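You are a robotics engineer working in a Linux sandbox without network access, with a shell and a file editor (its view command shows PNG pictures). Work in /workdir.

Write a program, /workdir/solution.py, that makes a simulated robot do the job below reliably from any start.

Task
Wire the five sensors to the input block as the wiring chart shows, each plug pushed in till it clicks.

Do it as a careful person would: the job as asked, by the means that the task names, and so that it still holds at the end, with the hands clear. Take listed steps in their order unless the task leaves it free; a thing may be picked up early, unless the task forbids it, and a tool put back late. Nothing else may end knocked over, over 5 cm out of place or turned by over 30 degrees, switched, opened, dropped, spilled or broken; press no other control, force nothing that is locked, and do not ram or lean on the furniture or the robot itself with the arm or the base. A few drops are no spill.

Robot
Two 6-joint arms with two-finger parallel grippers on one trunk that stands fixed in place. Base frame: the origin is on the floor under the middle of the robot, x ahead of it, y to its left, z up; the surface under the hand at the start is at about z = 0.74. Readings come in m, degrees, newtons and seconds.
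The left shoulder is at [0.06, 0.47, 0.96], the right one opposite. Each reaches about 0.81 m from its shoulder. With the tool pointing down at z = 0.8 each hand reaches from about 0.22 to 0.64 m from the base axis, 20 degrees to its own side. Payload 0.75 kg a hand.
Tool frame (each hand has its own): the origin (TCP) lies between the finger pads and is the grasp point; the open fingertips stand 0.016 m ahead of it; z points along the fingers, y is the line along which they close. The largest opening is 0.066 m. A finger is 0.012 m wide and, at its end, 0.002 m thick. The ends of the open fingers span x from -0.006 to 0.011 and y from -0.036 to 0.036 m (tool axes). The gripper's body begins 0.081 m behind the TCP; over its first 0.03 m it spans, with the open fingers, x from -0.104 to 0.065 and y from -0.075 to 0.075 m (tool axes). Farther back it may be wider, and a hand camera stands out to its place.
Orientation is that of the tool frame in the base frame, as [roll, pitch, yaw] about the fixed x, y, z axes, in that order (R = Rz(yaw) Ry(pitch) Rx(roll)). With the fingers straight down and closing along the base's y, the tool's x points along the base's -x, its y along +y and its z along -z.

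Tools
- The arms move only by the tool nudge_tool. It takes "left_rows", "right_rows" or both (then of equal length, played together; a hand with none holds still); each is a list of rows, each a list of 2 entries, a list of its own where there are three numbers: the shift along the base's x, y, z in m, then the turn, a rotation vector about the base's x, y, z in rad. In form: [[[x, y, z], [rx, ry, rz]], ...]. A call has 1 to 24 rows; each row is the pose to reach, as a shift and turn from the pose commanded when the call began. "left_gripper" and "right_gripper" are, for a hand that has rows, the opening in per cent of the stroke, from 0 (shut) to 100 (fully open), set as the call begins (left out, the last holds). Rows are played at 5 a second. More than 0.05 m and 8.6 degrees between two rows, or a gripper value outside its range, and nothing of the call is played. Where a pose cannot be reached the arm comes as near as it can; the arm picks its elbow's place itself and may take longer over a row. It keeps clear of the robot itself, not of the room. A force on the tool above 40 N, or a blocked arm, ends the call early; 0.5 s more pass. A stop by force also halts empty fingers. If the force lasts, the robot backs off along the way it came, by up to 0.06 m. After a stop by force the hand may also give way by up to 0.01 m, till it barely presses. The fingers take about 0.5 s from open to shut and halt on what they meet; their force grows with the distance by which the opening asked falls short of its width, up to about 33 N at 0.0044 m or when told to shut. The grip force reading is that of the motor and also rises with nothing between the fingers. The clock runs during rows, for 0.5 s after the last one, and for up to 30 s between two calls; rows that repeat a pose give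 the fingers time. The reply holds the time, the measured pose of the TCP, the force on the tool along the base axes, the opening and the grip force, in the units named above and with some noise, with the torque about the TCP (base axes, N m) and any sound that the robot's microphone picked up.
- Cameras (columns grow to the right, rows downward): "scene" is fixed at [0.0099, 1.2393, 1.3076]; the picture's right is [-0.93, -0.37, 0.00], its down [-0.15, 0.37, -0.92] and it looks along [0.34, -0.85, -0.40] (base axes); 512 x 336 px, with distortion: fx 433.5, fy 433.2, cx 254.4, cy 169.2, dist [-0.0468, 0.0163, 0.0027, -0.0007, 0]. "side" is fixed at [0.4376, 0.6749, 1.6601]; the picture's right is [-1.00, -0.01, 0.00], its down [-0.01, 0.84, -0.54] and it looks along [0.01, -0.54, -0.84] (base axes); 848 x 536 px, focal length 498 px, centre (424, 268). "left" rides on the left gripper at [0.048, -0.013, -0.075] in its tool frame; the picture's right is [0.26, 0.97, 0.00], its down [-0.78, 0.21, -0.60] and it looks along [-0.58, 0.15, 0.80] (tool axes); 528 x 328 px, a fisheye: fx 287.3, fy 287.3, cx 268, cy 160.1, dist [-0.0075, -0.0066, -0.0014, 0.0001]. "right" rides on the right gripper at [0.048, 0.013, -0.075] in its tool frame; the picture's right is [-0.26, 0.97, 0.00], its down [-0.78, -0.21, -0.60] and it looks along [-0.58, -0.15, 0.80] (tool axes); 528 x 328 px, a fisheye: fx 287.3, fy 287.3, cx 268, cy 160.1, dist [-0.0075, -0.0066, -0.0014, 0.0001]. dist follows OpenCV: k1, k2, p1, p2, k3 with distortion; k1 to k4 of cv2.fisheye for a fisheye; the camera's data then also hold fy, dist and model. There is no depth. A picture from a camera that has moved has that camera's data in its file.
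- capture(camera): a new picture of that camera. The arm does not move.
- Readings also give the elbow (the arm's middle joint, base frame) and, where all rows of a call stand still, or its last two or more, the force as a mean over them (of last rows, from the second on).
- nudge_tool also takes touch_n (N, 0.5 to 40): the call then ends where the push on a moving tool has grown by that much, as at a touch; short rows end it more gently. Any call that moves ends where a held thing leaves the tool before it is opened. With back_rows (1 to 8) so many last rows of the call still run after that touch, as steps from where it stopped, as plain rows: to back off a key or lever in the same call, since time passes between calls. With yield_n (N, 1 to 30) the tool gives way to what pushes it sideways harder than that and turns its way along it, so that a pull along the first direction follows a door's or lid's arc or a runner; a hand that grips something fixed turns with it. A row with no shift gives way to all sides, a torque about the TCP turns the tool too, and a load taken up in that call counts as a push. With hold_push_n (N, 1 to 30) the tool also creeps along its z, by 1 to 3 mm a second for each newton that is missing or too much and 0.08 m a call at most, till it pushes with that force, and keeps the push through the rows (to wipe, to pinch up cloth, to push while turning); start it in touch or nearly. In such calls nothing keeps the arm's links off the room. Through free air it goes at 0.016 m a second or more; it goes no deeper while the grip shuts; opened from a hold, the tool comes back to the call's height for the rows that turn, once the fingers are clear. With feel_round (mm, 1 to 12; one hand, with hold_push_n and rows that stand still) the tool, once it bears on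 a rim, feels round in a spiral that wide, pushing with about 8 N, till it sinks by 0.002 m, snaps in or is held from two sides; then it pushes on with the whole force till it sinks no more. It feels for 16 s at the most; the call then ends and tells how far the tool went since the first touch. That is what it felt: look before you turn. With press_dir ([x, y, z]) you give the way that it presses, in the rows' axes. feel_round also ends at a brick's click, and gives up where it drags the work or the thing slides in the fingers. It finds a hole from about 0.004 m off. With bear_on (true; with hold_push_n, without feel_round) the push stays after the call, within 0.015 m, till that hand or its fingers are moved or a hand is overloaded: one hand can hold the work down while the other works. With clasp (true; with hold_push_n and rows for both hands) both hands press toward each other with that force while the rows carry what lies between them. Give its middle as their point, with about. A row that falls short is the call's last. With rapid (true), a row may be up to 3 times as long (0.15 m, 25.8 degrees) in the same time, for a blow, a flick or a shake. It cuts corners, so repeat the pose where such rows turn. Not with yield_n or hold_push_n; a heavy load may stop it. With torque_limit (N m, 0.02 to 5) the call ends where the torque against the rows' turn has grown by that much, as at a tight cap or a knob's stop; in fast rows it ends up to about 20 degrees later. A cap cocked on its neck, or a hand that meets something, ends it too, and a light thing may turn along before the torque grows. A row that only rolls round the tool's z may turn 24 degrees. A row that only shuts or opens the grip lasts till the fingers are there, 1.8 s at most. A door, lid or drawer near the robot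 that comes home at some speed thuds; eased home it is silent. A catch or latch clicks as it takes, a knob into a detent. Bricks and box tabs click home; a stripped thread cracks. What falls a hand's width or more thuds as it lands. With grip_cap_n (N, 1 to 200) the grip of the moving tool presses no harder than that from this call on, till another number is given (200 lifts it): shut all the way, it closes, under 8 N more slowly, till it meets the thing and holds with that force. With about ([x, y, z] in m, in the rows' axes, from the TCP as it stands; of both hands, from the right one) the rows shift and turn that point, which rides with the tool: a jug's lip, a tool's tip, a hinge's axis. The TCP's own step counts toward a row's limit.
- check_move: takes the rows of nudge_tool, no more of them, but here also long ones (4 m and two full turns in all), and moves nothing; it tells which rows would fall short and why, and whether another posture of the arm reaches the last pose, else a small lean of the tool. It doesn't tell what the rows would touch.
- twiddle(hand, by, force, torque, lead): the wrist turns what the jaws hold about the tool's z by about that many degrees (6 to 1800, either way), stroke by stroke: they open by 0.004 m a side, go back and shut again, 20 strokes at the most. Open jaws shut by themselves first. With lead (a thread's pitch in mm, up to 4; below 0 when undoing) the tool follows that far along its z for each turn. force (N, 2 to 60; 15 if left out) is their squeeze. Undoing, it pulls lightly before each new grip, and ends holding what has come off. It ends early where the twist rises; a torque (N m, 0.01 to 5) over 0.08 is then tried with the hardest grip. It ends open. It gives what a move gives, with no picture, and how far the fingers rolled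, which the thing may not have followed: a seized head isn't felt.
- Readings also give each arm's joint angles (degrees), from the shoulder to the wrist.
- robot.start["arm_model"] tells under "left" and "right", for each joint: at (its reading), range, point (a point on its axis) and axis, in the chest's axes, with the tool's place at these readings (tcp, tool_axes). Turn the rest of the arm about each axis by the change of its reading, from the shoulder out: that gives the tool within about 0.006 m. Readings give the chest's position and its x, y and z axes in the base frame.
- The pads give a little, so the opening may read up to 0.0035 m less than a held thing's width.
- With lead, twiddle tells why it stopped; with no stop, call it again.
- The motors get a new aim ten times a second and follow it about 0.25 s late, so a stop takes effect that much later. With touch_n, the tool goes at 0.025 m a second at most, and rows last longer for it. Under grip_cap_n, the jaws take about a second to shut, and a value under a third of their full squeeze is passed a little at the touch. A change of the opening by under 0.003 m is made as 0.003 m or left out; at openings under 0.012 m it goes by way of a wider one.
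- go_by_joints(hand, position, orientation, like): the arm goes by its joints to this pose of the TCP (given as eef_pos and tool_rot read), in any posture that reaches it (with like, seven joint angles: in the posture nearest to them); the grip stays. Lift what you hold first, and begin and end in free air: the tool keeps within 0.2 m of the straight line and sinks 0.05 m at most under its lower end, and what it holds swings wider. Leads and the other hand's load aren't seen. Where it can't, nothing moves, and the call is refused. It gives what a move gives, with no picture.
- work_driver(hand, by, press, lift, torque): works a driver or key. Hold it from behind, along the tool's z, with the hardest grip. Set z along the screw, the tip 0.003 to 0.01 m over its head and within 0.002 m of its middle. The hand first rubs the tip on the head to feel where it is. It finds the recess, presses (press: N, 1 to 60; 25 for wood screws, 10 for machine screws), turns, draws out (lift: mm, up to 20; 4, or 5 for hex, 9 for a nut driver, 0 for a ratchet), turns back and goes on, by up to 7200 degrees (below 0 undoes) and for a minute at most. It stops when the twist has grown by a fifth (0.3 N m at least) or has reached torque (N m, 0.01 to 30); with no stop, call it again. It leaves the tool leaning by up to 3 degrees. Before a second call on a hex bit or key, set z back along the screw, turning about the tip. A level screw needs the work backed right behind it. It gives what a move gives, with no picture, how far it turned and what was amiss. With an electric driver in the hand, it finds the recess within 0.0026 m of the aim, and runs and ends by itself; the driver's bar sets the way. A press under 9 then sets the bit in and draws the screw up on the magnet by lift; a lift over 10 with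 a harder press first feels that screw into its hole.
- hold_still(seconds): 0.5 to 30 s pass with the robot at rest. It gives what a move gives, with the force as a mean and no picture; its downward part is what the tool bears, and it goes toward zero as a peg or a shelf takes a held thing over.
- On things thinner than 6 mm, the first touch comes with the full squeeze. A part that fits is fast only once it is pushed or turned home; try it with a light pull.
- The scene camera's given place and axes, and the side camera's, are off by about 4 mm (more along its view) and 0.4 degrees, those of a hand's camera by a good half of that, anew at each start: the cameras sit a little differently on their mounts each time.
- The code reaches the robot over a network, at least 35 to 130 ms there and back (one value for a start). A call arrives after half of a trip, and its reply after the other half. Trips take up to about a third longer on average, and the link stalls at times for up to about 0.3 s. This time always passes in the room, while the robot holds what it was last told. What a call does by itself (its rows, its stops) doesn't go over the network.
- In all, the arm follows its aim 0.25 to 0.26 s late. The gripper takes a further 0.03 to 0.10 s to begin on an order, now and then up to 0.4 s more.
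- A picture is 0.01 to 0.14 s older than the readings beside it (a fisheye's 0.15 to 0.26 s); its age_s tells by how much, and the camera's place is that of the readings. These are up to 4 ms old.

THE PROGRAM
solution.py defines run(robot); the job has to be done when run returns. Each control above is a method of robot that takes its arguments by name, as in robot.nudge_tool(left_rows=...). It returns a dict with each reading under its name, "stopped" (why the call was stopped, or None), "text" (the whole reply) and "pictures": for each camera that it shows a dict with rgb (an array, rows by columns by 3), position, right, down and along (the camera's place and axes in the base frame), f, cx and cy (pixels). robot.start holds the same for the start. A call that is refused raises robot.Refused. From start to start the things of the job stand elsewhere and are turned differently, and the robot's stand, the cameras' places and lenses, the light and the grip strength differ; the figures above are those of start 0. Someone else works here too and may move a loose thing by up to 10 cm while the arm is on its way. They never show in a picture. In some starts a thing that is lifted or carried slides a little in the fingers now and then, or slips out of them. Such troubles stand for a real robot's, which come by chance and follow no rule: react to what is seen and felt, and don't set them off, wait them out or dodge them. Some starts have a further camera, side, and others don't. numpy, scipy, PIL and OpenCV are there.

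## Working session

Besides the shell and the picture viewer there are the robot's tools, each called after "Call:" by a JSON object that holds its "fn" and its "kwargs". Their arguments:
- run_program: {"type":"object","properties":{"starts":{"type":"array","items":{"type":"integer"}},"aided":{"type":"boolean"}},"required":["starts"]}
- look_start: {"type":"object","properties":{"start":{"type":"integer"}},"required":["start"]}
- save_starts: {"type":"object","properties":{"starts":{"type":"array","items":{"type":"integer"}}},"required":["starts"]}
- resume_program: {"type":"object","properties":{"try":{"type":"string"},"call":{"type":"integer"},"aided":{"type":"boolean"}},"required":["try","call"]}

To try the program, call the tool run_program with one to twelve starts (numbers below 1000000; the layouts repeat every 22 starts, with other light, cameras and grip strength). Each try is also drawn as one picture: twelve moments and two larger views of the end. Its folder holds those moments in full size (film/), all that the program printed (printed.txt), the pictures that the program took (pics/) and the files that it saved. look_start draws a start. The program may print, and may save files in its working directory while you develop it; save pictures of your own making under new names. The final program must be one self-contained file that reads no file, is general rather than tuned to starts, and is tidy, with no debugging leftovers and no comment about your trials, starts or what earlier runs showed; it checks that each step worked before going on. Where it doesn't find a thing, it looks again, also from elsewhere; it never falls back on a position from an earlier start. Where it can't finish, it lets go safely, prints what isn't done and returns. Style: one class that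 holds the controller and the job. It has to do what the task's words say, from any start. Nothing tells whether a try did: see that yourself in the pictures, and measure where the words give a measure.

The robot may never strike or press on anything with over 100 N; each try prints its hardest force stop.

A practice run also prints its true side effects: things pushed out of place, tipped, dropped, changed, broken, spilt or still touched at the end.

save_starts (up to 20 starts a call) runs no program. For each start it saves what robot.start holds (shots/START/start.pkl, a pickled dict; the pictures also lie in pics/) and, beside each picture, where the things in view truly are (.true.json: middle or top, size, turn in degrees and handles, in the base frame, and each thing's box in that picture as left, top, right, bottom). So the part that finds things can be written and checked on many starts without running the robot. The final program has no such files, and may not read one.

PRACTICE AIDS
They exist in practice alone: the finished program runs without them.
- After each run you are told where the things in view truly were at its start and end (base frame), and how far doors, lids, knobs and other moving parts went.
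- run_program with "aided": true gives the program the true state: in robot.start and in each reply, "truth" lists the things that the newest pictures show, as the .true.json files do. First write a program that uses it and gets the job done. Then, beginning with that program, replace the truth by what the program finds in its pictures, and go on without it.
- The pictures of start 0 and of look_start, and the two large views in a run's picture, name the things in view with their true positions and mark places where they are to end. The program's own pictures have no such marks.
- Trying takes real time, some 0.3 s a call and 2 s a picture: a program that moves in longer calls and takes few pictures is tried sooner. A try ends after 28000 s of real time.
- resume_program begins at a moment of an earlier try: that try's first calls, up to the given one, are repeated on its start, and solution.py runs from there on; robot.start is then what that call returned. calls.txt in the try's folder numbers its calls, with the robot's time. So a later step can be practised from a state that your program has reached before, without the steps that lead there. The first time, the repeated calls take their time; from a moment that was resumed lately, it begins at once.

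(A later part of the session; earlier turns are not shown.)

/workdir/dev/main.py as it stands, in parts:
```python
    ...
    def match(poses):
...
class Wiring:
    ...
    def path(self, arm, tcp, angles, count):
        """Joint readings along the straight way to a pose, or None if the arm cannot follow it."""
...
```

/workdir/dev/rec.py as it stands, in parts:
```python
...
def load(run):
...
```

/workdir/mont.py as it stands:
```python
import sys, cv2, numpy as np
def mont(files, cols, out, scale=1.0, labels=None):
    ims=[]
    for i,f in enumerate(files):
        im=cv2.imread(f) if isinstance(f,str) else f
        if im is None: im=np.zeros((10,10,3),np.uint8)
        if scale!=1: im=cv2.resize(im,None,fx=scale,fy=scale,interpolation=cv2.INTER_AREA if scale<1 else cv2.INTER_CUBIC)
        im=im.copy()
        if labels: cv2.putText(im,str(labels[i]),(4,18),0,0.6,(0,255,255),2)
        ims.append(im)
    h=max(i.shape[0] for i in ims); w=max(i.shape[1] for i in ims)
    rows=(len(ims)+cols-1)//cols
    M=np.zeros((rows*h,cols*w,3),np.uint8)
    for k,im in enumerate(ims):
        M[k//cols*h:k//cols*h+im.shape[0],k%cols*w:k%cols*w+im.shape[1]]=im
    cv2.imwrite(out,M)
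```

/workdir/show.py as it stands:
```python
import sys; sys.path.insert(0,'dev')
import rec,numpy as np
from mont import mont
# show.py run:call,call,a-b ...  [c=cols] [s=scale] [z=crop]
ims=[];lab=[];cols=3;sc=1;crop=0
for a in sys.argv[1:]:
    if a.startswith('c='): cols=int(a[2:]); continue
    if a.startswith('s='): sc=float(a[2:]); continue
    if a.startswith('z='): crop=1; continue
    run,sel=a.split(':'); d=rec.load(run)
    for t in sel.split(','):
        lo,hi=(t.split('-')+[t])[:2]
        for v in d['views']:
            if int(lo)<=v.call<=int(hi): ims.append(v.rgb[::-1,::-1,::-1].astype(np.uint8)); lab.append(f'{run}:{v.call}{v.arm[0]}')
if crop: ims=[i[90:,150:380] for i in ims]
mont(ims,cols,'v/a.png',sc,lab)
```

```bash
cd /workdir && cat dev/t16.py; cat dev/resume.py; cat dev/rec.py; cat /tmp/e.py; cat lg.sh sum.sh
```

```text
import sys,pickle; sys.path.insert(0,'dev'); sys.path.insert(0,'.')
import main; from main import *; import rec
def wiring(run):
    d=rec.load(run); r=Record(start=d['start']); w=Wiring(r); w.faces=d['extra']['faces']; w.chart=d['extra']['chart']
    for arm,a in zip(w.arms,d['extra']['arms']):
        for k in ('offset','mount','twist','free','camera'): setattr(arm,k,a.get(k))
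    w.read(d['start']); return w,d
if __name__=='__main__':
  w,d=wiring(sys.argv[1]); arm=w.right; arm.slot=int(sys.argv[2]); print(w.faces,w.chart,np.degrees(arm.offset).round(1))
  model=arm.model; span=np.linalg.norm(model.points[[1,4]]-model.points[2],axis=1).sum(); print(span, model.points.round(3), model.tcp, np.degrees(model.low), np.degrees(model.high))
  for tilt in range(10,65,5):
    line=''
    for roll in range(10,70,5):
        held=Record(place=TIP-[0,0,0.006]+0.004*attitude(0,tilt*DEG,0)[0],tilt=tilt*DEG)
        _,tcp,an=w.carry_goal(arm,held,w.mouth(arm,arm.slot)-[SEATED,0,0],w.face(arm)[2],roll*DEG)
        t=tcp+[0.008,0,0]; wrist=t+attitude(*an)@model.axes.T@(model.points[4]-model.tcp)
        way=w.path(Record(model=model,q=model.q,offset=0,tcp=model.tcp,axes=model.axes),t,an,5)
        line+=f" {'c' if w.clear(tcp,an,0.024,0.002) else '-'}{(span-np.linalg.norm(wrist-model.points[1]))*1e3:4.0f}/{way[-1][4]/DEG if way else 0:3.0f}"
    print(tilt,line)
import sys; sys.path.insert(0,'/workdir/dev')
import main, rec, traceback, numpy as np, pickle, cv2, importlib, json
def run(robot):
    cfg=json.load(open('/workdir/dev/resume.json'))
    old=importlib.import_module(cfg['old']); old.print=lambda *a:None
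    d=pickle.load(open('/workdir/runs/'+cfg['run']+'/rec.pkl','rb')); N=int([c for c in cfg['calls']][int(open('/workdir/dev/count').read())]); n0=int(open('/workdir/dev/count').read()); open('/workdir/dev/count','w').write(str(n0+1))
    class Done(BaseException): pass
    class H:
        start=d['start']; Refused=robot.Refused; i=0
        def __getattr__(s,name):
            def call(**kw):
                s.i+=1
                if s.i>N: return getattr(robot,name)(**kw)
                n,k,r=d['log'][s.i-1]; assert n==name,(s.i,n,name)
                r=dict(r); r['pictures']={c:dict(p,rgb=cv2.imdecode(p['rgb'],1)) for c,p in r['pictures'].items()}
                return r
            return call
    h=H(); w=old.Wiring(h); meth=cfg['method']; orig=getattr(w,meth)
    main.print=lambda *a:print(f'[{h.i}]',*a)
    def hook(*a,**k):
        if h.i<N: return orig(*a,**k)
        assert h.i==N,h.i
        delattr(w,meth); w.__class__=main.Wiring; w.read(w.reply)
        exec(open('/workdir/dev/exp.py').read(),dict(vars(main),w=w,a=a,robot=robot,print=main.print))
        raise Done()
    setattr(w,meth,hook)
    try: w.work()
    except Done: pass
"""Record / replay wrappers for development."""
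import pickle, numpy as np, cv2, glob, traceback, time
def slim(r):
    r=dict(r); r['pictures']={c:dict(p,rgb=cv2.imencode('.png',p['rgb'])[1]) for c,p in (r.get('pictures') or {}).items()}; return r
class Rec:
    def __init__(s,robot): s.robot=robot; s.start=robot.start; s.Refused=robot.Refused; s.log=[]
    def __getattr__(s,name):
        def call(**kw):
            try: r=getattr(s.robot,name)(**kw)
            except s.Refused as e:
                s.log.append((name,kw,str(e))); print('REFUSED',name,e); raise
            s.log.append((name,kw,slim(r))); return r
        return call
    def save(s,extra=None): pickle.dump(dict(start=slim(s.start),log=s.log,extra=extra),open('rec.pkl','wb'))
class End(BaseException): pass
class Replay:
    class Refused(Exception): pass
    def __init__(s,run,stop=None):
        s.run=run; d=pickle.load(open(run+'/rec.pkl','rb')); s.start=d['start']; s.log=d['log']; s.extra=d['extra']; s.i=0; s.stop=stop or len(s.log)
    def __getattr__(s,name):
        def call(**kw):
            while s.i<s.stop and s.log[s.i][0]!=name:
                if name!='capture': return s.last
                s.i+=1
            if s.i>=s.stop: raise End()
            n,k,r=s.log[s.i]; s.i+=1
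            if isinstance(r,str): raise s.Refused(r)
            r=dict(r); r['pictures']={c:dict(p,rgb=cv2.imdecode(p['rgb'],1)) for c,p in r['pictures'].items()}
            if name!='capture': s.last=r
            return r
        return call

def load(run):
    "recorded run -> dict with views (Records with rgb, free)"
    from types import SimpleNamespace as R
    if not run.startswith('runs'): run=sorted(glob.glob('runs/'+(run if '_' in run else '*_start'+run)))[-1]
    d=pickle.load(open(run+'/rec.pkl','rb')); d['run']=run; d['arms']={a['name']:R(**a) for a in d['extra']['arms']}; d['views']=[]
    for i,n,v in d['extra']['views']:
        r=d['log'][i-1][2]
        d['views'].append(R(call=i,arm=n,truth=r.get('truth'),rgb=cv2.imdecode(r['pictures'][n]['rgb'],1).astype(np.float32),free=d['arms'][n].free,**v))
    return d
s=open('/workdir/dev/main.py').read()
def rep(a,b,n=1):
    global s
    assert s.count(a)==n,(a,s.count(a))
    s=s.replace(a,b)
def cut(a,b,new):
    global s
    i=s.index(a); j=s.index(b,i); s=s[:i]+new+s[j:]
def save(): open('/workdir/dev/main.py','w').write(s)
#!/bin/bash
# lg.sh run [pattern]
f=$(ls -d runs/*$1 | tail -1)/log.txt
grep -v "   move" $f | sed 's/np.float64//g; s/array//g; s/; the commanded pose is now the measured one//; s/stopped in row [0-9]* (\(left\|right\) hand)://' | sed -E 's/([0-9]\.[0-9]{4})[0-9]+/\1/g' | grep -E "${2:-.}" | cut -c1-${3:-230}
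#!/bin/bash
# sum.sh batch : one line of near-failure counts per run
for r in runs/$1_*; do f=$r/log.txt
echo "${r#runs/} tugs $(grep -c '\] tug' $f) empty $(grep -c 'tug \[\]' $f) picks $(grep -c '\] pick' $f) none $(grep -c 'pick [a-z]* None' $f) rakes $(grep '\] pick' $f | grep -vc 'float64(0.0)))$\|None') missed $(grep -c MISSED $f) noclick $(grep -c 'NO CLICK' $f) lay $(grep -c LAY $f) trouble $(grep -c TROUBLE $f) calib $(grep -c calibrated $f) rechecks $(grep -c recheck $f)"; done
python3 dev/stops.py $(cd runs; ls -d $1_*) | cut -c1-150
```

```bash
cd /workdir && python3 show.py 038_start329:1-12 c=3 s=1
```

```text
(no output)
```

View /workdir/v/a.png

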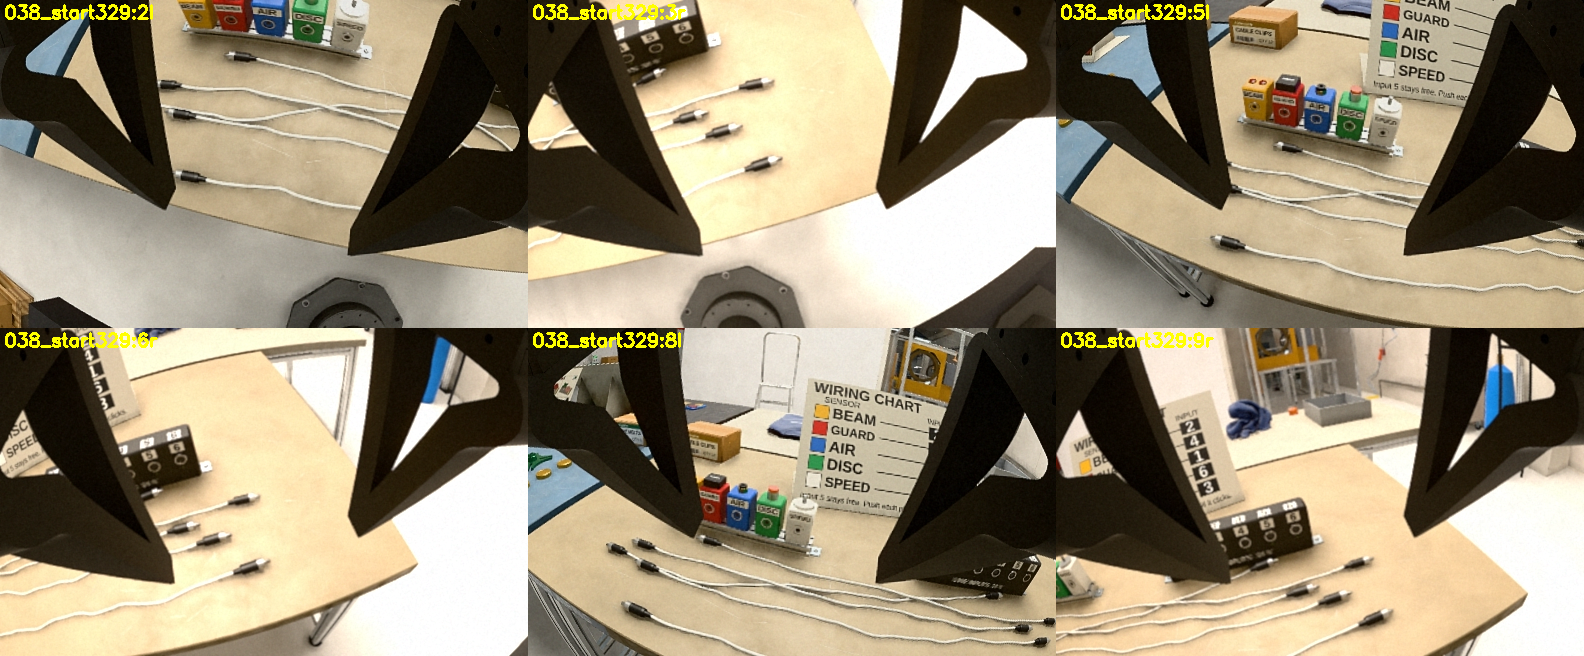

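```bash
cd /workdir && ./lg.sh 038_start333 | sed -n 20,110p; python3 show.py 038_start333:75-130 c=4 s=0.8
```

```text
[35] ===== AIR 1
[43] survey left [(0.386, 0.382, 91, (0.91)), (0.468, 0.256, 86, (0.89)), (0.525, 0.316, 86, (0.89)), (0.331, 0.298, 91, (0.89)), (0.366, 0.294, 93, (0.89))]
[43] survey right [(0.442, -0.398, -91, (0.95)), (0.404, -0.353, -84, (0.94)), (0.477, -0.335, -94, (0.94)), (0.349, -0.36, -88, (0.94)), (0.377, -0.273, -84, (0.94))]
[45]   close left 0.89 [(([0.5245, 0.3148]), 86, (0.92))]
[45] pick left (([0.5245, 0.3148, 0.747 ]), 86, (0.92)) (0.0, (1.47), (([ 86.,  10., -18.]), 0.019, (0.0)))
[51]   lowest 0.0015 gap 0.0119 [-8.  3.  7.]
[52]   place [-0.6  0.5 14.9] ends [1.1 0.7]
[59] survey right [(0.349, -0.36, -88, (0.94)), (0.442, -0.397, -92, (0.94)), (0.404, -0.353, -85, (0.94)), (0.478, -0.309, -93, (0.93)), (0.376, -0.272, -84, (0.92))]
[59] tug [((0.0261), (0.652))]
[61]   close right 0.93 [(([ 0.4778, -0.3094]), -93, (0.94))]
[61] pick right (([ 0.4778, -0.3094,  0.747 ]), -93, (0.94)) (0.0, (0.0), (([-93.,  10.,   0.]), (0.024), (0.0)))
[67]   lowest 0.0001 gap 0.0126 [ 1. -1.  4.]
[68]   place [-0.6  0.2 10.5] ends [-1.  -1.5]
[70]   before 0.6298 0.06 3 [-5.  3.  2.] [-0. -0. -4.]
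[71] stretch 0.6605 0.0293 [ 6. -8. -4.] [ 8.  8. -4.] 
[77] firm left [0. 0.] 0.0119
[78] firm right [-1.8 -0.2] 0.0119
[79] push left 2 0.033   [-33.2   0.3   0.6] [0.1 0.  0. ] [-9.  5.  1.]
[80] push left 2 0.0305   [-30.8   0.2  -0.2] [ 0.1 -0.1  0.1] [-8.  6.  1.]
[81] push left 2 0.028   [-28.3  -0.1  -0.1] [ 0.1 -0.1  0.1] [-9.  5.  1.]
[82] push left 2 0   [-23.5   0.1   1. ] [ 0.1 -0.2  0.1] [-13.   9.   4.] [0. 0. 0.] [ 4. -4. -2.]
[83] push left 2 5   [-22.3   0.6   0.9] [-0.2 -0.2  0.1] [-15.   6.   2.] [ 5. -0.  0.] [ 6. -1. -1.]
[84] push left 2 10   [-21.2   0.8   0.9] [-0.3 -0.1  0.1] [-20.   7.   1.] [10. -0.  0.] [11. -2.  0.]
[85] push left 2 14   [-19.9   1.1   1. ] [-0.1 -0.2  0.3] [-26.   7.   3.] [14. -0.  0.] [16. -2. -1.]
[86] push left 2 17   [-18.6   1.2   0.9] [-0.2  0.   0.2] [-22.   2.   2.] [17. -0.  0.] [12.  3. -1.]
[87] push left 2 20  snap [-15.6   1.3   0.9] [-0.3  0.1  0.2] [-32.   8.  -0.] [20. -0.  0.] [23. -2.  2.]
[88] push left 2 12   [-15.5   0.8   0.7] [ 0.2 -0.1  0.3] [-24.   7.   4.] [12. -0.  0.] [15. -2. -3.]
[89] try left [0. 0.] [ 0.7 -0.1 28.3] click 0.0158 20
[92] push right 0 0.033   [-35.5  -1.5  -2.4] [ 0.2 -0.1 -0.2] [-6. -5.  0.]
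[93] push right 0 0.0305   [-31.4  -1.1   2.1] [ 0.3  0.3 -0. ] [-9. -7.  1.]
[94] push right 0 0.028   [-29.   -1.7   0.3] [ 0.2  0.2 -0.1] [-9. -6.  2.]
[95] push right 0 0   [-22.5  -1.5  -0.8] [ 0.1 -0.3 -0.2] [-10.  -8.   1.] [0. 0. 0.] [ 1.  1. -0.]
[96] push right 0 5   [-22.3  -1.4  -1.5] [-0.  -0.5 -0.2] [-15.  -7.   2.] [5. 0. 0.] [ 6.  0. -1.]
[97] push right 0 10   [-22.3  -1.6  -1.5] [-0.1 -0.6 -0.3] [-18.  -6.   2.] [10.  0.  0.] [ 9. -1. -1.]
[98] push right 0 14   [-22.2  -1.7  -1.5] [-0.1 -0.5 -0.3] [-20.  -5.  -1.] [14.  0.  0.] [11. -1.  2.]
[99] push right 0 17   [-20.6  -0.8  -1.9] [-0.  -0.1 -0.1] [-20.  -1.  -1.] [17.  0.  0.] [10. -6.  2.]
[100] push right 0 20   [-10.5  -2.7   0.8] [ 0.3  1.2 -0.1] [-21.  -5.  -2.] [20.  0.  0.] [12. -2.  3.]
[101] push right 0 23  the force on the tool passed   [-8.3 -1.5 -0.3] [-0.1  0.7 -0.4] [6. 6. 2.] [23.  1.  0.] [-15. -13.  -1.]
[102] try right [0. 0.] [ 1.   0.3 29. ] stuck 0.0083 23
[102] NO CLICK right stuck
[103] stands right [1.6 0.5] [0.01 0.18]
[105] LAY DOWN right [ 0.369 -0.351  0.765]
[105] The right hand lays its plug down to take it anew.
[124] survey right [(0.404, -0.353, -84, (0.94)), (0.443, -0.397, -92, (0.94)), (0.377, -0.273, -84, (0.94)), (0.349, -0.359, -89, (0.79))]
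[124] stray right [ 0.37  -0.355  0.747] None
[124] Stopped: a plug for the block was not found.
[126] Not wired: BEAM.
[126] Not wired: GUARD.
[126] Not wired: AIR.
[126] Not wired: DISC.
[126] Not wired: SPEED.
```

View /workdir/v/a.png

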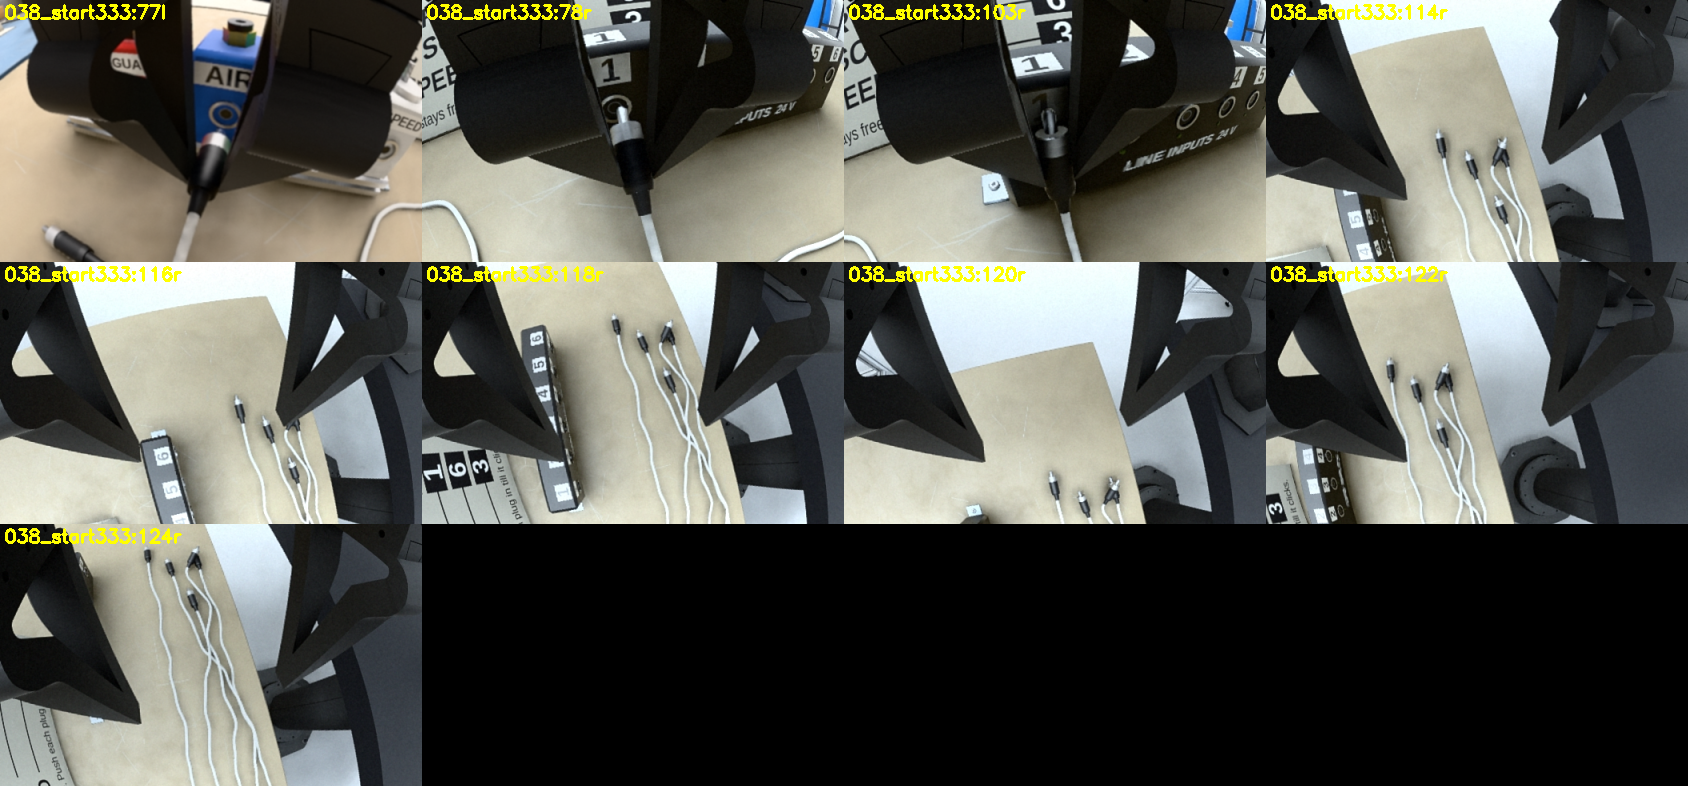

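```bash
cd /workdir && cat > /tmp/z.py <<'EOF'
import sys; sys.path.insert(0,'dev'); sys.path.insert(0,'.')
import rec, numpy as np, cv2
from mont import mont
d=rec.load('038_start333')
ims=[];lab=[]
for v in d['views']:
    im=v.rgb[::-1,::-1,::-1].astype(np.uint8)
    if v.call in(68,78,103): ims.append(cv2.resize(np.clip(im[70:290,150:370]*1.6,0,255).astype(np.uint8),(500,500),interpolation=cv2.INTER_CUBIC)); lab.append(str(v.call))
    if v.call in(114,): ims.append(cv2.resize(im[150:290,200:340],(500,500),interpolation=cv2.INTER_CUBIC)); lab.append(str(v.call))
    if v.call in(122,): ims.append(cv2.resize(im[100:240,130:270],(500,500),interpolation=cv2.INTER_CUBIC)); lab.append(str(v.call))
    if v.call in(59,): ims.append(cv2.resize(im[60:300,150:390],(500,500),interpolation=cv2.INTER_CUBIC)); lab.append(str(v.call))
mont(ims,3,'v/a.png',1,lab)
EOF
python3 /tmp/z.py; sed -n '/\[103\]/,/\[114\]/p' runs/038_start333/log.txt | cut -c1-220
```

```text
[103] stands right [1.6 0.5] [0.01 0.18]
[104]    move 1 True [('right', [0.5, -0.14, 0.8], [1.0, 10.0, 0.0], [0.6, -3.4, -2.8])]  
[105]    move 1 True [('right', [0.513, -0.14, 0.8], [1.0, 10.0, 0.0], [-0.2, 0.6, 3.4])]  
[105] LAY DOWN right [ 0.369 -0.351  0.765]
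[105] The right hand lays its plug down to take it anew.
[106]    move 1 True [('right', [0.503, -0.13, 0.825], [2.0, 10.0, 0.0], [0.3, -1.0, -3.6])]  
[107]    move 1 True [('right', [0.369, -0.349, 0.825], [-90.0, 10.0, 0.0], [-0.5, 3.8, 10.4])]  
[108]    move 1 True [('right', [0.369, -0.349, 0.775], [-90.0, 10.0, 0.0], [1.3, -4.6, 2.7])]  
[109]    move 1 False [('right', [0.37, -0.354, 0.759], [-91.0, 10.0, 0.0], [-0.7, -4.1, 9.4])] stopped in row 3 (right hand): the force on the tool changed by as much as was asked; the commanded pose now lies on the row
[111]    move 1 True [('right', [0.37, -0.351, 0.803], [-90.0, 11.0, 0.0], [1.6, 1.7, 2.3])]  
[112]    move 1 True [('right', [0.371, -0.349, 0.82], [-90.0, 11.0, 0.0], [1.2, 1.5, -0.2])]  
[113]    move 1 True [('right', [0.432, -0.327, 1.017], [-90.0, -22.0, 0.0], [-0.0, -0.6, -4.1])]  
[115]    move 1 True [('right', [0.532, -0.357, 1.017], [-90.0, -22.0, 0.0], [1.2, -0.3, -0.6])]  
[117]    move 1 True [('right', [0.492, -0.187, 1.017], [-90.0, -22.0, 0.0], [-1.3, 2.6, -1.4])]  
[119]    move 1 True [('right', [0.452, -0.467, 1.017], [-90.0, -22.0, 0.0], [0.9, -3.0, 3.9])]  
[121]    move 1 True [('right', [0.352, -0.247, 1.017], [-90.0, -22.0, 0.0], [1.9, 2.6, 1.2])]  
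[123]    move 1 True [('right', [0.422, -0.087, 1.017], [-90.0, -22.0, 0.0], [-1.5, -1.5, -5.2])]  
[124] survey right [(0.404, -0.353, -84, np.float64(0.94)), (0.443, -0.397, -92, np.float64(0.94)), (0.377, -0.273, -84, np.float64(0.94)), (0.349, -0.359, -89, np.float64(0.79))]
[124] stray right [ 0.37  -0.355  0.747] None
[124] Stopped: a plug for the block was not found.
[125]    move 1 True [('left', [0.38, 0.271, 0.98], [0.0, 0.0, 0.0], [6.4, -2.4, 2.2])]  
[126]    move 1 True [('right', [0.38, -0.329, 0.98], [0.0, 0.0, 0.0], [1.0, 0.4, 7.4])]  
[126] Not wired: BEAM.
[126] Not wired: GUARD.
[126] Not wired: AIR.
[126] Not wired: DISC.
[126] Not wired: SPEED.
```

View /workdir/v/a.png

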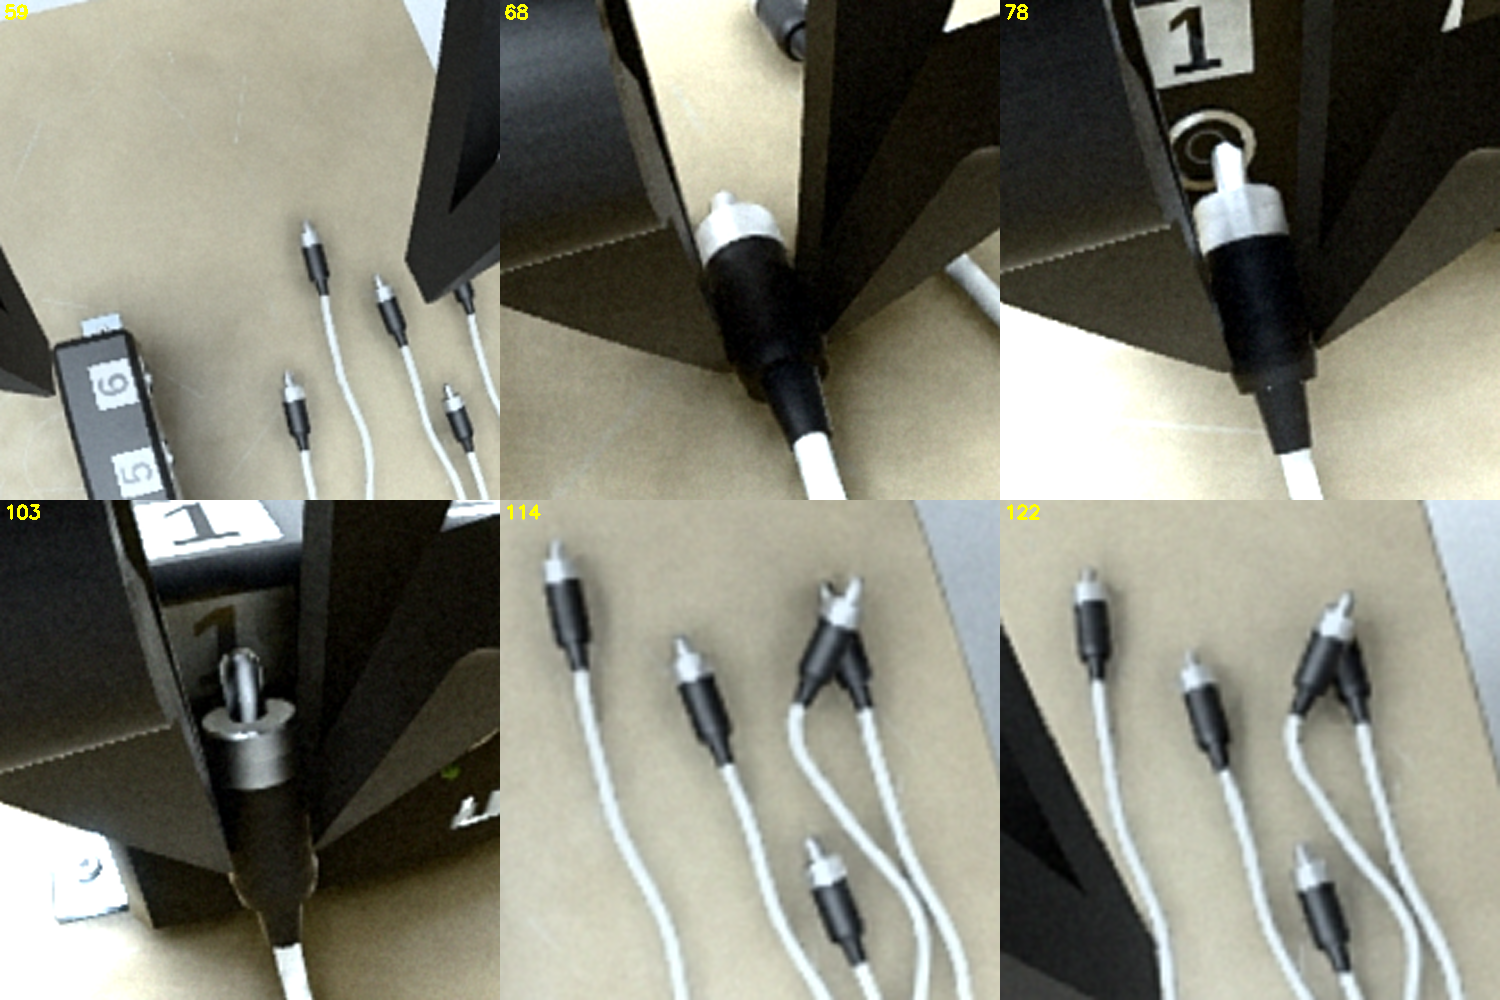

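```bash
cd /workdir && cat > /tmp/f.py <<'EOF'
import glob,re,numpy as np
rows=[]
for f in sorted(glob.glob('runs/0[23]*_start*/log.txt')):
    last={}; ends={}
    for l in open(f):
        m=re.match(r'\[(\d+)\] pick (\w+)',l)
        if m: cur=m[2]
        m=re.match(r'\[(\d+)\]   place \[(.*?)\] ends \[(.*?)\]',l)
        if m: ends[cur]=[float(x) for x in m[3].split()]+[float(x) for x in m[2].split()]
        m=re.match(r'\[(\d+)\] firm (\w+) \[(.*?)\] ([\d.]+)',l)
        if m: last[m[2]]=(m[1],[float(x) for x in m[3].split()],float(m[4]))
        m=re.match(r'\[(\d+)\] try (\w+) \[(.*?)\] \[(.*?)\] (\w+)',l)
        if m and m[2] in last:
            c,s,g=last.pop(m[2]); rows.append((f.split('/')[1],c,m[2],s,g,m[5],ends.get(m[2]),m[4]))
print(len(rows))
d=np.array([r[3][1]-r[3][0] for r in rows]); ok=np.array([r[5]=='click' for r in rows])
for lo,hi in ((-20,-2),(-2,-1),(-1,-.5),(-.5,.5),(.5,1),(1,1.5),(1.5,2),(2,20)):
    k=(d>=lo)&(d<hi); print(lo,hi,k.sum(),(~ok[k]).sum())
for r,x in zip(rows,d):
    if abs(x)>=0.9 : print(r)
print('fails')
for r,x in zip(rows,d):
    if r[5]!='click' and r[0]>'027': print(r)
EOF
python3 /tmp/f.py
```

```text
693
-20 -2 3 0
-2 -1 4 2
-1 -0.5 1 1
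-0.5 0.5 607 27
0.5 1 58 0
1 1.5 10 2
1.5 2 3 2
2 20 7 2
('020_start56', '238', 'left', [-6.5, -0.0], 0.0118, 'click', [5.8, -0.8, 4.3, 0.2, 10.7], ' 0.  -0.6 27.5')
('021_start111', '181', 'left', [-2.2, -0.0], 0.0119, 'click', [2.4, -0.1, -2.3, 3.0, 16.2], '-0.3  0.3 27.1')
('023_start133', '233', 'right', [-1.2, -0.1], 0.0119, 'stuck', [2.1, 4.3, -5.3, 1.5, 11.3], ' 1.6  0.7 29.1')
('023_start205', '311', 'right', [-1.0, -0.0], 0.0117, 'rim', [-1.0, 1.5, -0.5, -1.1, 11.8], ' 0.2 -1.  27.8')
('023_start210', '232', 'left', [-3.0, 0.0], 0.0118, 'click', [1.5, -2.2, 2.8, -0.1, 10.4], '-0.3 -0.2 28.3')
('023_start218', '371', 'right', [-0.2, -1.5], 0.0117, 'click', [-5.9, -6.0, -0.5, -2.3, 11.9], ' 0.1  0.9 27.7')
('030_start218', '164', 'right', [-0.3, -3.8], 0.0121, 'click', [2.1, 1.6, -1.0, 0.9, 14.2], '-0.3 -0.7 29. ')
('030_start218', '295', 'right', [0.0, -3.5], 0.0117, 'click', [2.1, 1.5, -0.7, 0.5, 11.9], ' 0.4 -2.1 30.2')
('030_start303', '104', 'left', [0.5, -1.0], 0.0119, 'rim', [-1.0, -1.2, -0.6, 0.1, 10.8], '-0.5 -0.  28.6')
('030_start303', '116', 'left', [0.5, -1.0], 0.0119, 'rim', [-1.0, -1.2, -0.6, 0.1, 10.8], ' 1.   0.1 28. ')
('030_start303', '127', 'left', [0.5, -1.0], 0.0119, 'click', [-1.0, -1.2, -0.6, 0.1, 10.8], ' 0.3  1.3 28.2')
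('030_start303', '387', 'right', [-2.7, -1.0], 0.0119, 'stuck', [0.4, 0.1, 0.1, 0.2, 11.9], ' 0.1  0.4 28.1')
('030_start305', '83', 'right', [-2.0, 0.0], 0.0123, 'click', [-0.2, -1.7, -0.9, -2.1, 13.4], '-0.1  0.1 28.3')
('030_start305', '218', 'left', [-3.5, 0.0], 0.0118, 'rim', [2.3, -1.8, -0.8, 2.9, 15.9], ' 0.7 -0.2 28.1')
('030_start305', '230', 'left', [-3.0, -0.2], 0.0118, 'click', [2.3, -1.8, -0.8, 2.9, 15.9], ' 0.4  1.  28.9')
('031_start306', '195', 'right', [-0.0, -1.0], 0.0117, 'rim', [1.7, 1.2, -0.6, -0.2, 13.6], ' 0.3 -0.6 28.4')
('031_start309', '420', 'right', [-0.0, -2.5], 0.0126, 'click', [-2.8, -1.1, -0.8, -1.3, 11.3], ' 0.1 -0.3 29.7')
('031_start313', '88', 'left', [-2.0, 0.8], 0.0118, 'stuck', [-0.0, -0.0, 0.4, 1.4, 10.9], ' 0.4 -1.2 28.5')
('031_start313', '847', 'right', [-1.0, -0.0], 0.0118, 'click', [-0.3, -1.1, 0.2, -2.6, 10.3], '-1.1 -1.5 28.3')
('031_start316', '117', 'right', [-1.0, -0.0], 0.0124, 'click', [-1.0, -1.7, -1.2, -1.7, 13.0], ' 0.3 -2.8 30. ')
('031_start316', '261', 'right', [-1.5, -0.3], 0.0119, 'click', [-1.3, -2.4, -0.2, -0.5, 10.3], '-0.3 -1.9 28. ')
('037_start317', '218', 'right', [-0.5, 0.5], 0.0118, 'click', [1.5, 0.5, -0.5, -0.9, 11.7], ' 0.1  0.8 27.8')
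('037_start320', '359', 'right', [-1.0, -0.0], 0.012, 'click', [0.8, 0.1, -0.2, -1.2, 10.8], '-0.1 -0.6 29.3')
('037_start328', '355', 'left', [-1.8, -0.5], 0.0119, 'click', [1.5, 1.2, -0.7, 0.5, 11.4], ' 0.7 -1.1 28. ')
('038_start331', '151', 'left', [-1.3, 0.0], 0.0118, 'click', [2.1, 0.8, -0.0, 2.3, 13.2], ' 0.9 -0.2 29.3')
('038_start331', '152', 'right', [-2.0, -0.2], 0.012, 'click', [-1.7, -3.1, -0.2, 1.5, 10.6], ' 0.8  0.5 29.2')
('038_start331', '446', 'right', [-1.5, -0.2], 0.0118, 'click', [-0.4, -2.0, -0.5, 0.1, 12.0], '-0.3  0.1 28.4')
('038_start333', '78', 'right', [-1.8, -0.2], 0.0119, 'stuck', [-1.0, -1.5, -0.6, 0.2, 10.5], ' 1.   0.3 29. ')
fails
('030_start303', '104', 'left', [0.5, -1.0], 0.0119, 'rim', [-1.0, -1.2, -0.6, 0.1, 10.8], '-0.5 -0.  28.6')
('030_start303', '116', 'left', [0.5, -1.0], 0.0119, 'rim', [-1.0, -1.2, -0.6, 0.1, 10.8], ' 1.   0.1 28. ')
('030_start303', '387', 'right', [-2.7, -1.0], 0.0119, 'stuck', [0.4, 0.1, 0.1, 0.2, 11.9], ' 0.1  0.4 28.1')
('030_start305', '218', 'left', [-3.5, 0.0], 0.0118, 'rim', [2.3, -1.8, -0.8, 2.9, 15.9], ' 0.7 -0.2 28.1')
('031_start306', '195', 'right', [-0.0, -1.0], 0.0117, 'rim', [1.7, 1.2, -0.6, -0.2, 13.6], ' 0.3 -0.6 28.4')
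('031_start306', '218', 'right', [-0.5, -0.8], 0.0117, 'rim', [1.7, 1.2, -0.6, -0.2, 13.6], ' 1.1 -0.9 29.3')
('031_start306', '410', 'right', [0.0, 0.3], 0.0124, 'stuck', [1.9, 1.7, -0.1, -1.0, 11.4], ' 0.5  1.1 28.8')
('031_start313', '88', 'left', [-2.0, 0.8], 0.0118, 'stuck', [-0.0, -0.0, 0.4, 1.4, 10.9], ' 0.4 -1.2 28.5')
('031_start313', '134', 'left', [-0.3, -0.3], 0.0118, 'rim', [-0.8, 2.5, 0.1, -0.6, 10.8], ' 0.5 -0.6 27.8')
('031_start313', '146', 'left', [-0.3, -0.5], 0.0118, 'rim', [-0.8, 2.5, 0.1, -0.6, 10.8], '-1.4  1.3 28.1')
('031_start313', '157', 'left', [-0.5, -0.5], 0.0118, 'rim', [-0.8, 2.5, 0.1, -0.6, 10.8], ' 0.9  0.4 28.5')
('031_start313', '168', 'left', [-0.5, -0.5], 0.0118, 'rim', [-0.8, 2.5, 0.1, -0.6, 10.8], '-0.3 -1.8 25.9')
('031_start314', '215', 'right', [-0.0, 0.0], 0.0126, 'stuck', [-0.7, -1.3, -0.1, 0.1, 10.5], '-0.5  0.6 28. ')
('031_start316', '93', 'right', [-0.3, -0.0], 0.0124, 'rim', [-1.0, -1.7, -1.2, -1.7, 13.0], ' 2.  -1.6 29.1')
('031_start316', '334', 'left', [-0.0, -0.0], 0.0119, 'rim', [0.3, -0.9, 0.8, -0.0, 10.3], ' 0.6 -1.6 28.2')
('034_start314', '271', 'left', [0.0, 0.0], 0.0119, 'rim', [-0.3, -1.4, -0.1, -3.1, 10.2], ' 0.7  0.2 28.9')
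('037_start326', '210', 'left', [0.0, -0.3], 0.0125, 'stuck', [-0.7, -0.6, 0.8, -0.1, 9.9], ' 3.3  2.1 27.2')
('037_start326', '261', 'left', [-0.0, -0.0], 0.0117, 'stuck', [-0.5, -0.7, -0.2, 0.8, 10.2], ' 4.6  2.6 25.2')
('038_start330', '160', 'right', [0.0, -0.2], 0.0119, 'rim', [-1.5, -2.6, -0.2, 2.0, 9.9], ' 0.3 -0.5 29.7')
('038_start333', '78', 'right', [-1.8, -0.2], 0.0119, 'stuck', [-1.0, -1.5, -0.6, 0.2, 10.5], ' 1.   0.3 29. ')
```

```bash
cd /workdir && cat >> /tmp/f.py <<'EOF'
print('absolute')
A=np.array([r[6][1]-r[6][0] for r in rows])+d
res=np.array([r[5] for r in rows])
for lo,hi in ((-20,-3),(-3,-2),(-2,-1.5),(-1.5,-1),(-1,-.5),(-.5,0),(0,.5),(.5,1),(1,1.5),(1.5,2),(2,20)):
    k=(A>=lo)&(A<hi); print(lo,hi,k.sum(),(res[k]=='rim').sum(),(res[k]=='stuck').sum())
for r,x in zip(rows,A):
    if x>=0.9 : print(round(x,1),r)
EOF
python3 /tmp/f.py | sed -n '/absolute/,$p'
```

```text
absolute
-20 -3 2 0 0
-3 -2 1 0 0
-2 -1.5 12 2 1
-1.5 -1 42 4 0
-1 -0.5 230 2 2
-0.5 0 298 1 2
0 0.5 78 0 1
0.5 1 9 0 1
1 1.5 4 0 3
1.5 2 1 0 1
2 20 16 10 6
2.1 ('023_start133', '209', 'right', [-0.2, -0.3], 0.0119, 'rim', [2.1, 4.3, -5.3, 1.5, 11.3], '-0.3 -0.7 28.6')
3.3 ('023_start133', '233', 'right', [-1.2, -0.1], 0.0119, 'stuck', [2.1, 4.3, -5.3, 1.5, 11.3], ' 1.6  0.7 29.1')
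3.4 ('023_start205', '133', 'right', [-0.1, 0.2], 0.0117, 'stuck', [-3.2, -0.1, -6.5, -2.2, 13.9], '-0.1 -1.  28.6')
2.0 ('023_start205', '171', 'right', [0.0, 0.3], 0.0117, 'stuck', [-1.0, 0.7, -0.6, 1.0, 11.7], '-0.   0.8 28.1')
2.5 ('023_start205', '209', 'right', [0.0, 0.0], 0.0117, 'stuck', [-1.2, 1.3, 0.4, -1.0, 11.3], ' 0.4  0.5 27.9')
2.8 ('023_start205', '285', 'right', [-0.3, -0.0], 0.0117, 'rim', [-1.0, 1.5, -0.5, -1.1, 11.8], '-0.4 -0.1 28.3')
2.8 ('023_start205', '298', 'right', [-0.5, -0.2], 0.0117, 'rim', [-1.0, 1.5, -0.5, -1.1, 11.8], ' 0.5  1.3 28.4')
3.5 ('023_start205', '311', 'right', [-1.0, -0.0], 0.0117, 'rim', [-1.0, 1.5, -0.5, -1.1, 11.8], ' 0.2 -1.  27.8')
2.0 ('023_start205', '324', 'right', [-0.3, -0.8], 0.0117, 'rim', [-1.0, 1.5, -0.5, -1.1, 11.8], '-2.2  0.4 28.2')
1.4 ('023_start205', '363', 'right', [-0.2, 0.0], 0.0117, 'stuck', [-0.5, 0.7, -0.7, -0.1, 11.7], ' 1.7 -1.  28.6')
2.7 ('023_start205', '401', 'right', [0.0, 0.0], 0.0117, 'rim', [-0.5, 2.2, -0.4, -0.2, 11.5], ' 1.3  0.  27.3')
2.7 ('023_start205', '412', 'right', [0.0, 0.0], 0.0117, 'stuck', [-0.5, 2.2, -0.4, -0.2, 11.5], '-1.  -2.5 28.3')
1.6 ('023_start205', '450', 'right', [-0.2, 0.2], 0.0117, 'stuck', [0.3, 1.5, -0.4, 0.1, 11.6], '-1.7 -0.4 28.2')
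1.4 ('030_start303', '387', 'right', [-2.7, -1.0], 0.0119, 'stuck', [0.4, 0.1, 0.1, 0.2, 11.9], ' 0.1  0.4 28.1')
2.8 ('031_start313', '88', 'left', [-2.0, 0.8], 0.0118, 'stuck', [-0.0, -0.0, 0.4, 1.4, 10.9], ' 0.4 -1.2 28.5')
3.3 ('031_start313', '134', 'left', [-0.3, -0.3], 0.0118, 'rim', [-0.8, 2.5, 0.1, -0.6, 10.8], ' 0.5 -0.6 27.8')
3.1 ('031_start313', '146', 'left', [-0.3, -0.5], 0.0118, 'rim', [-0.8, 2.5, 0.1, -0.6, 10.8], '-1.4  1.3 28.1')
3.3 ('031_start313', '157', 'left', [-0.5, -0.5], 0.0118, 'rim', [-0.8, 2.5, 0.1, -0.6, 10.8], ' 0.9  0.4 28.5')
3.3 ('031_start313', '168', 'left', [-0.5, -0.5], 0.0118, 'rim', [-0.8, 2.5, 0.1, -0.6, 10.8], '-0.3 -1.8 25.9')
1.0 ('037_start328', '355', 'left', [-1.8, -0.5], 0.0119, 'click', [1.5, 1.2, -0.7, 0.5, 11.4], ' 0.7 -1.1 28. ')
1.1 ('038_start333', '78', 'right', [-1.8, -0.2], 0.0119, 'stuck', [-1.0, -1.5, -0.6, 0.2, 10.5], ' 1.   0.3 29. ')
```

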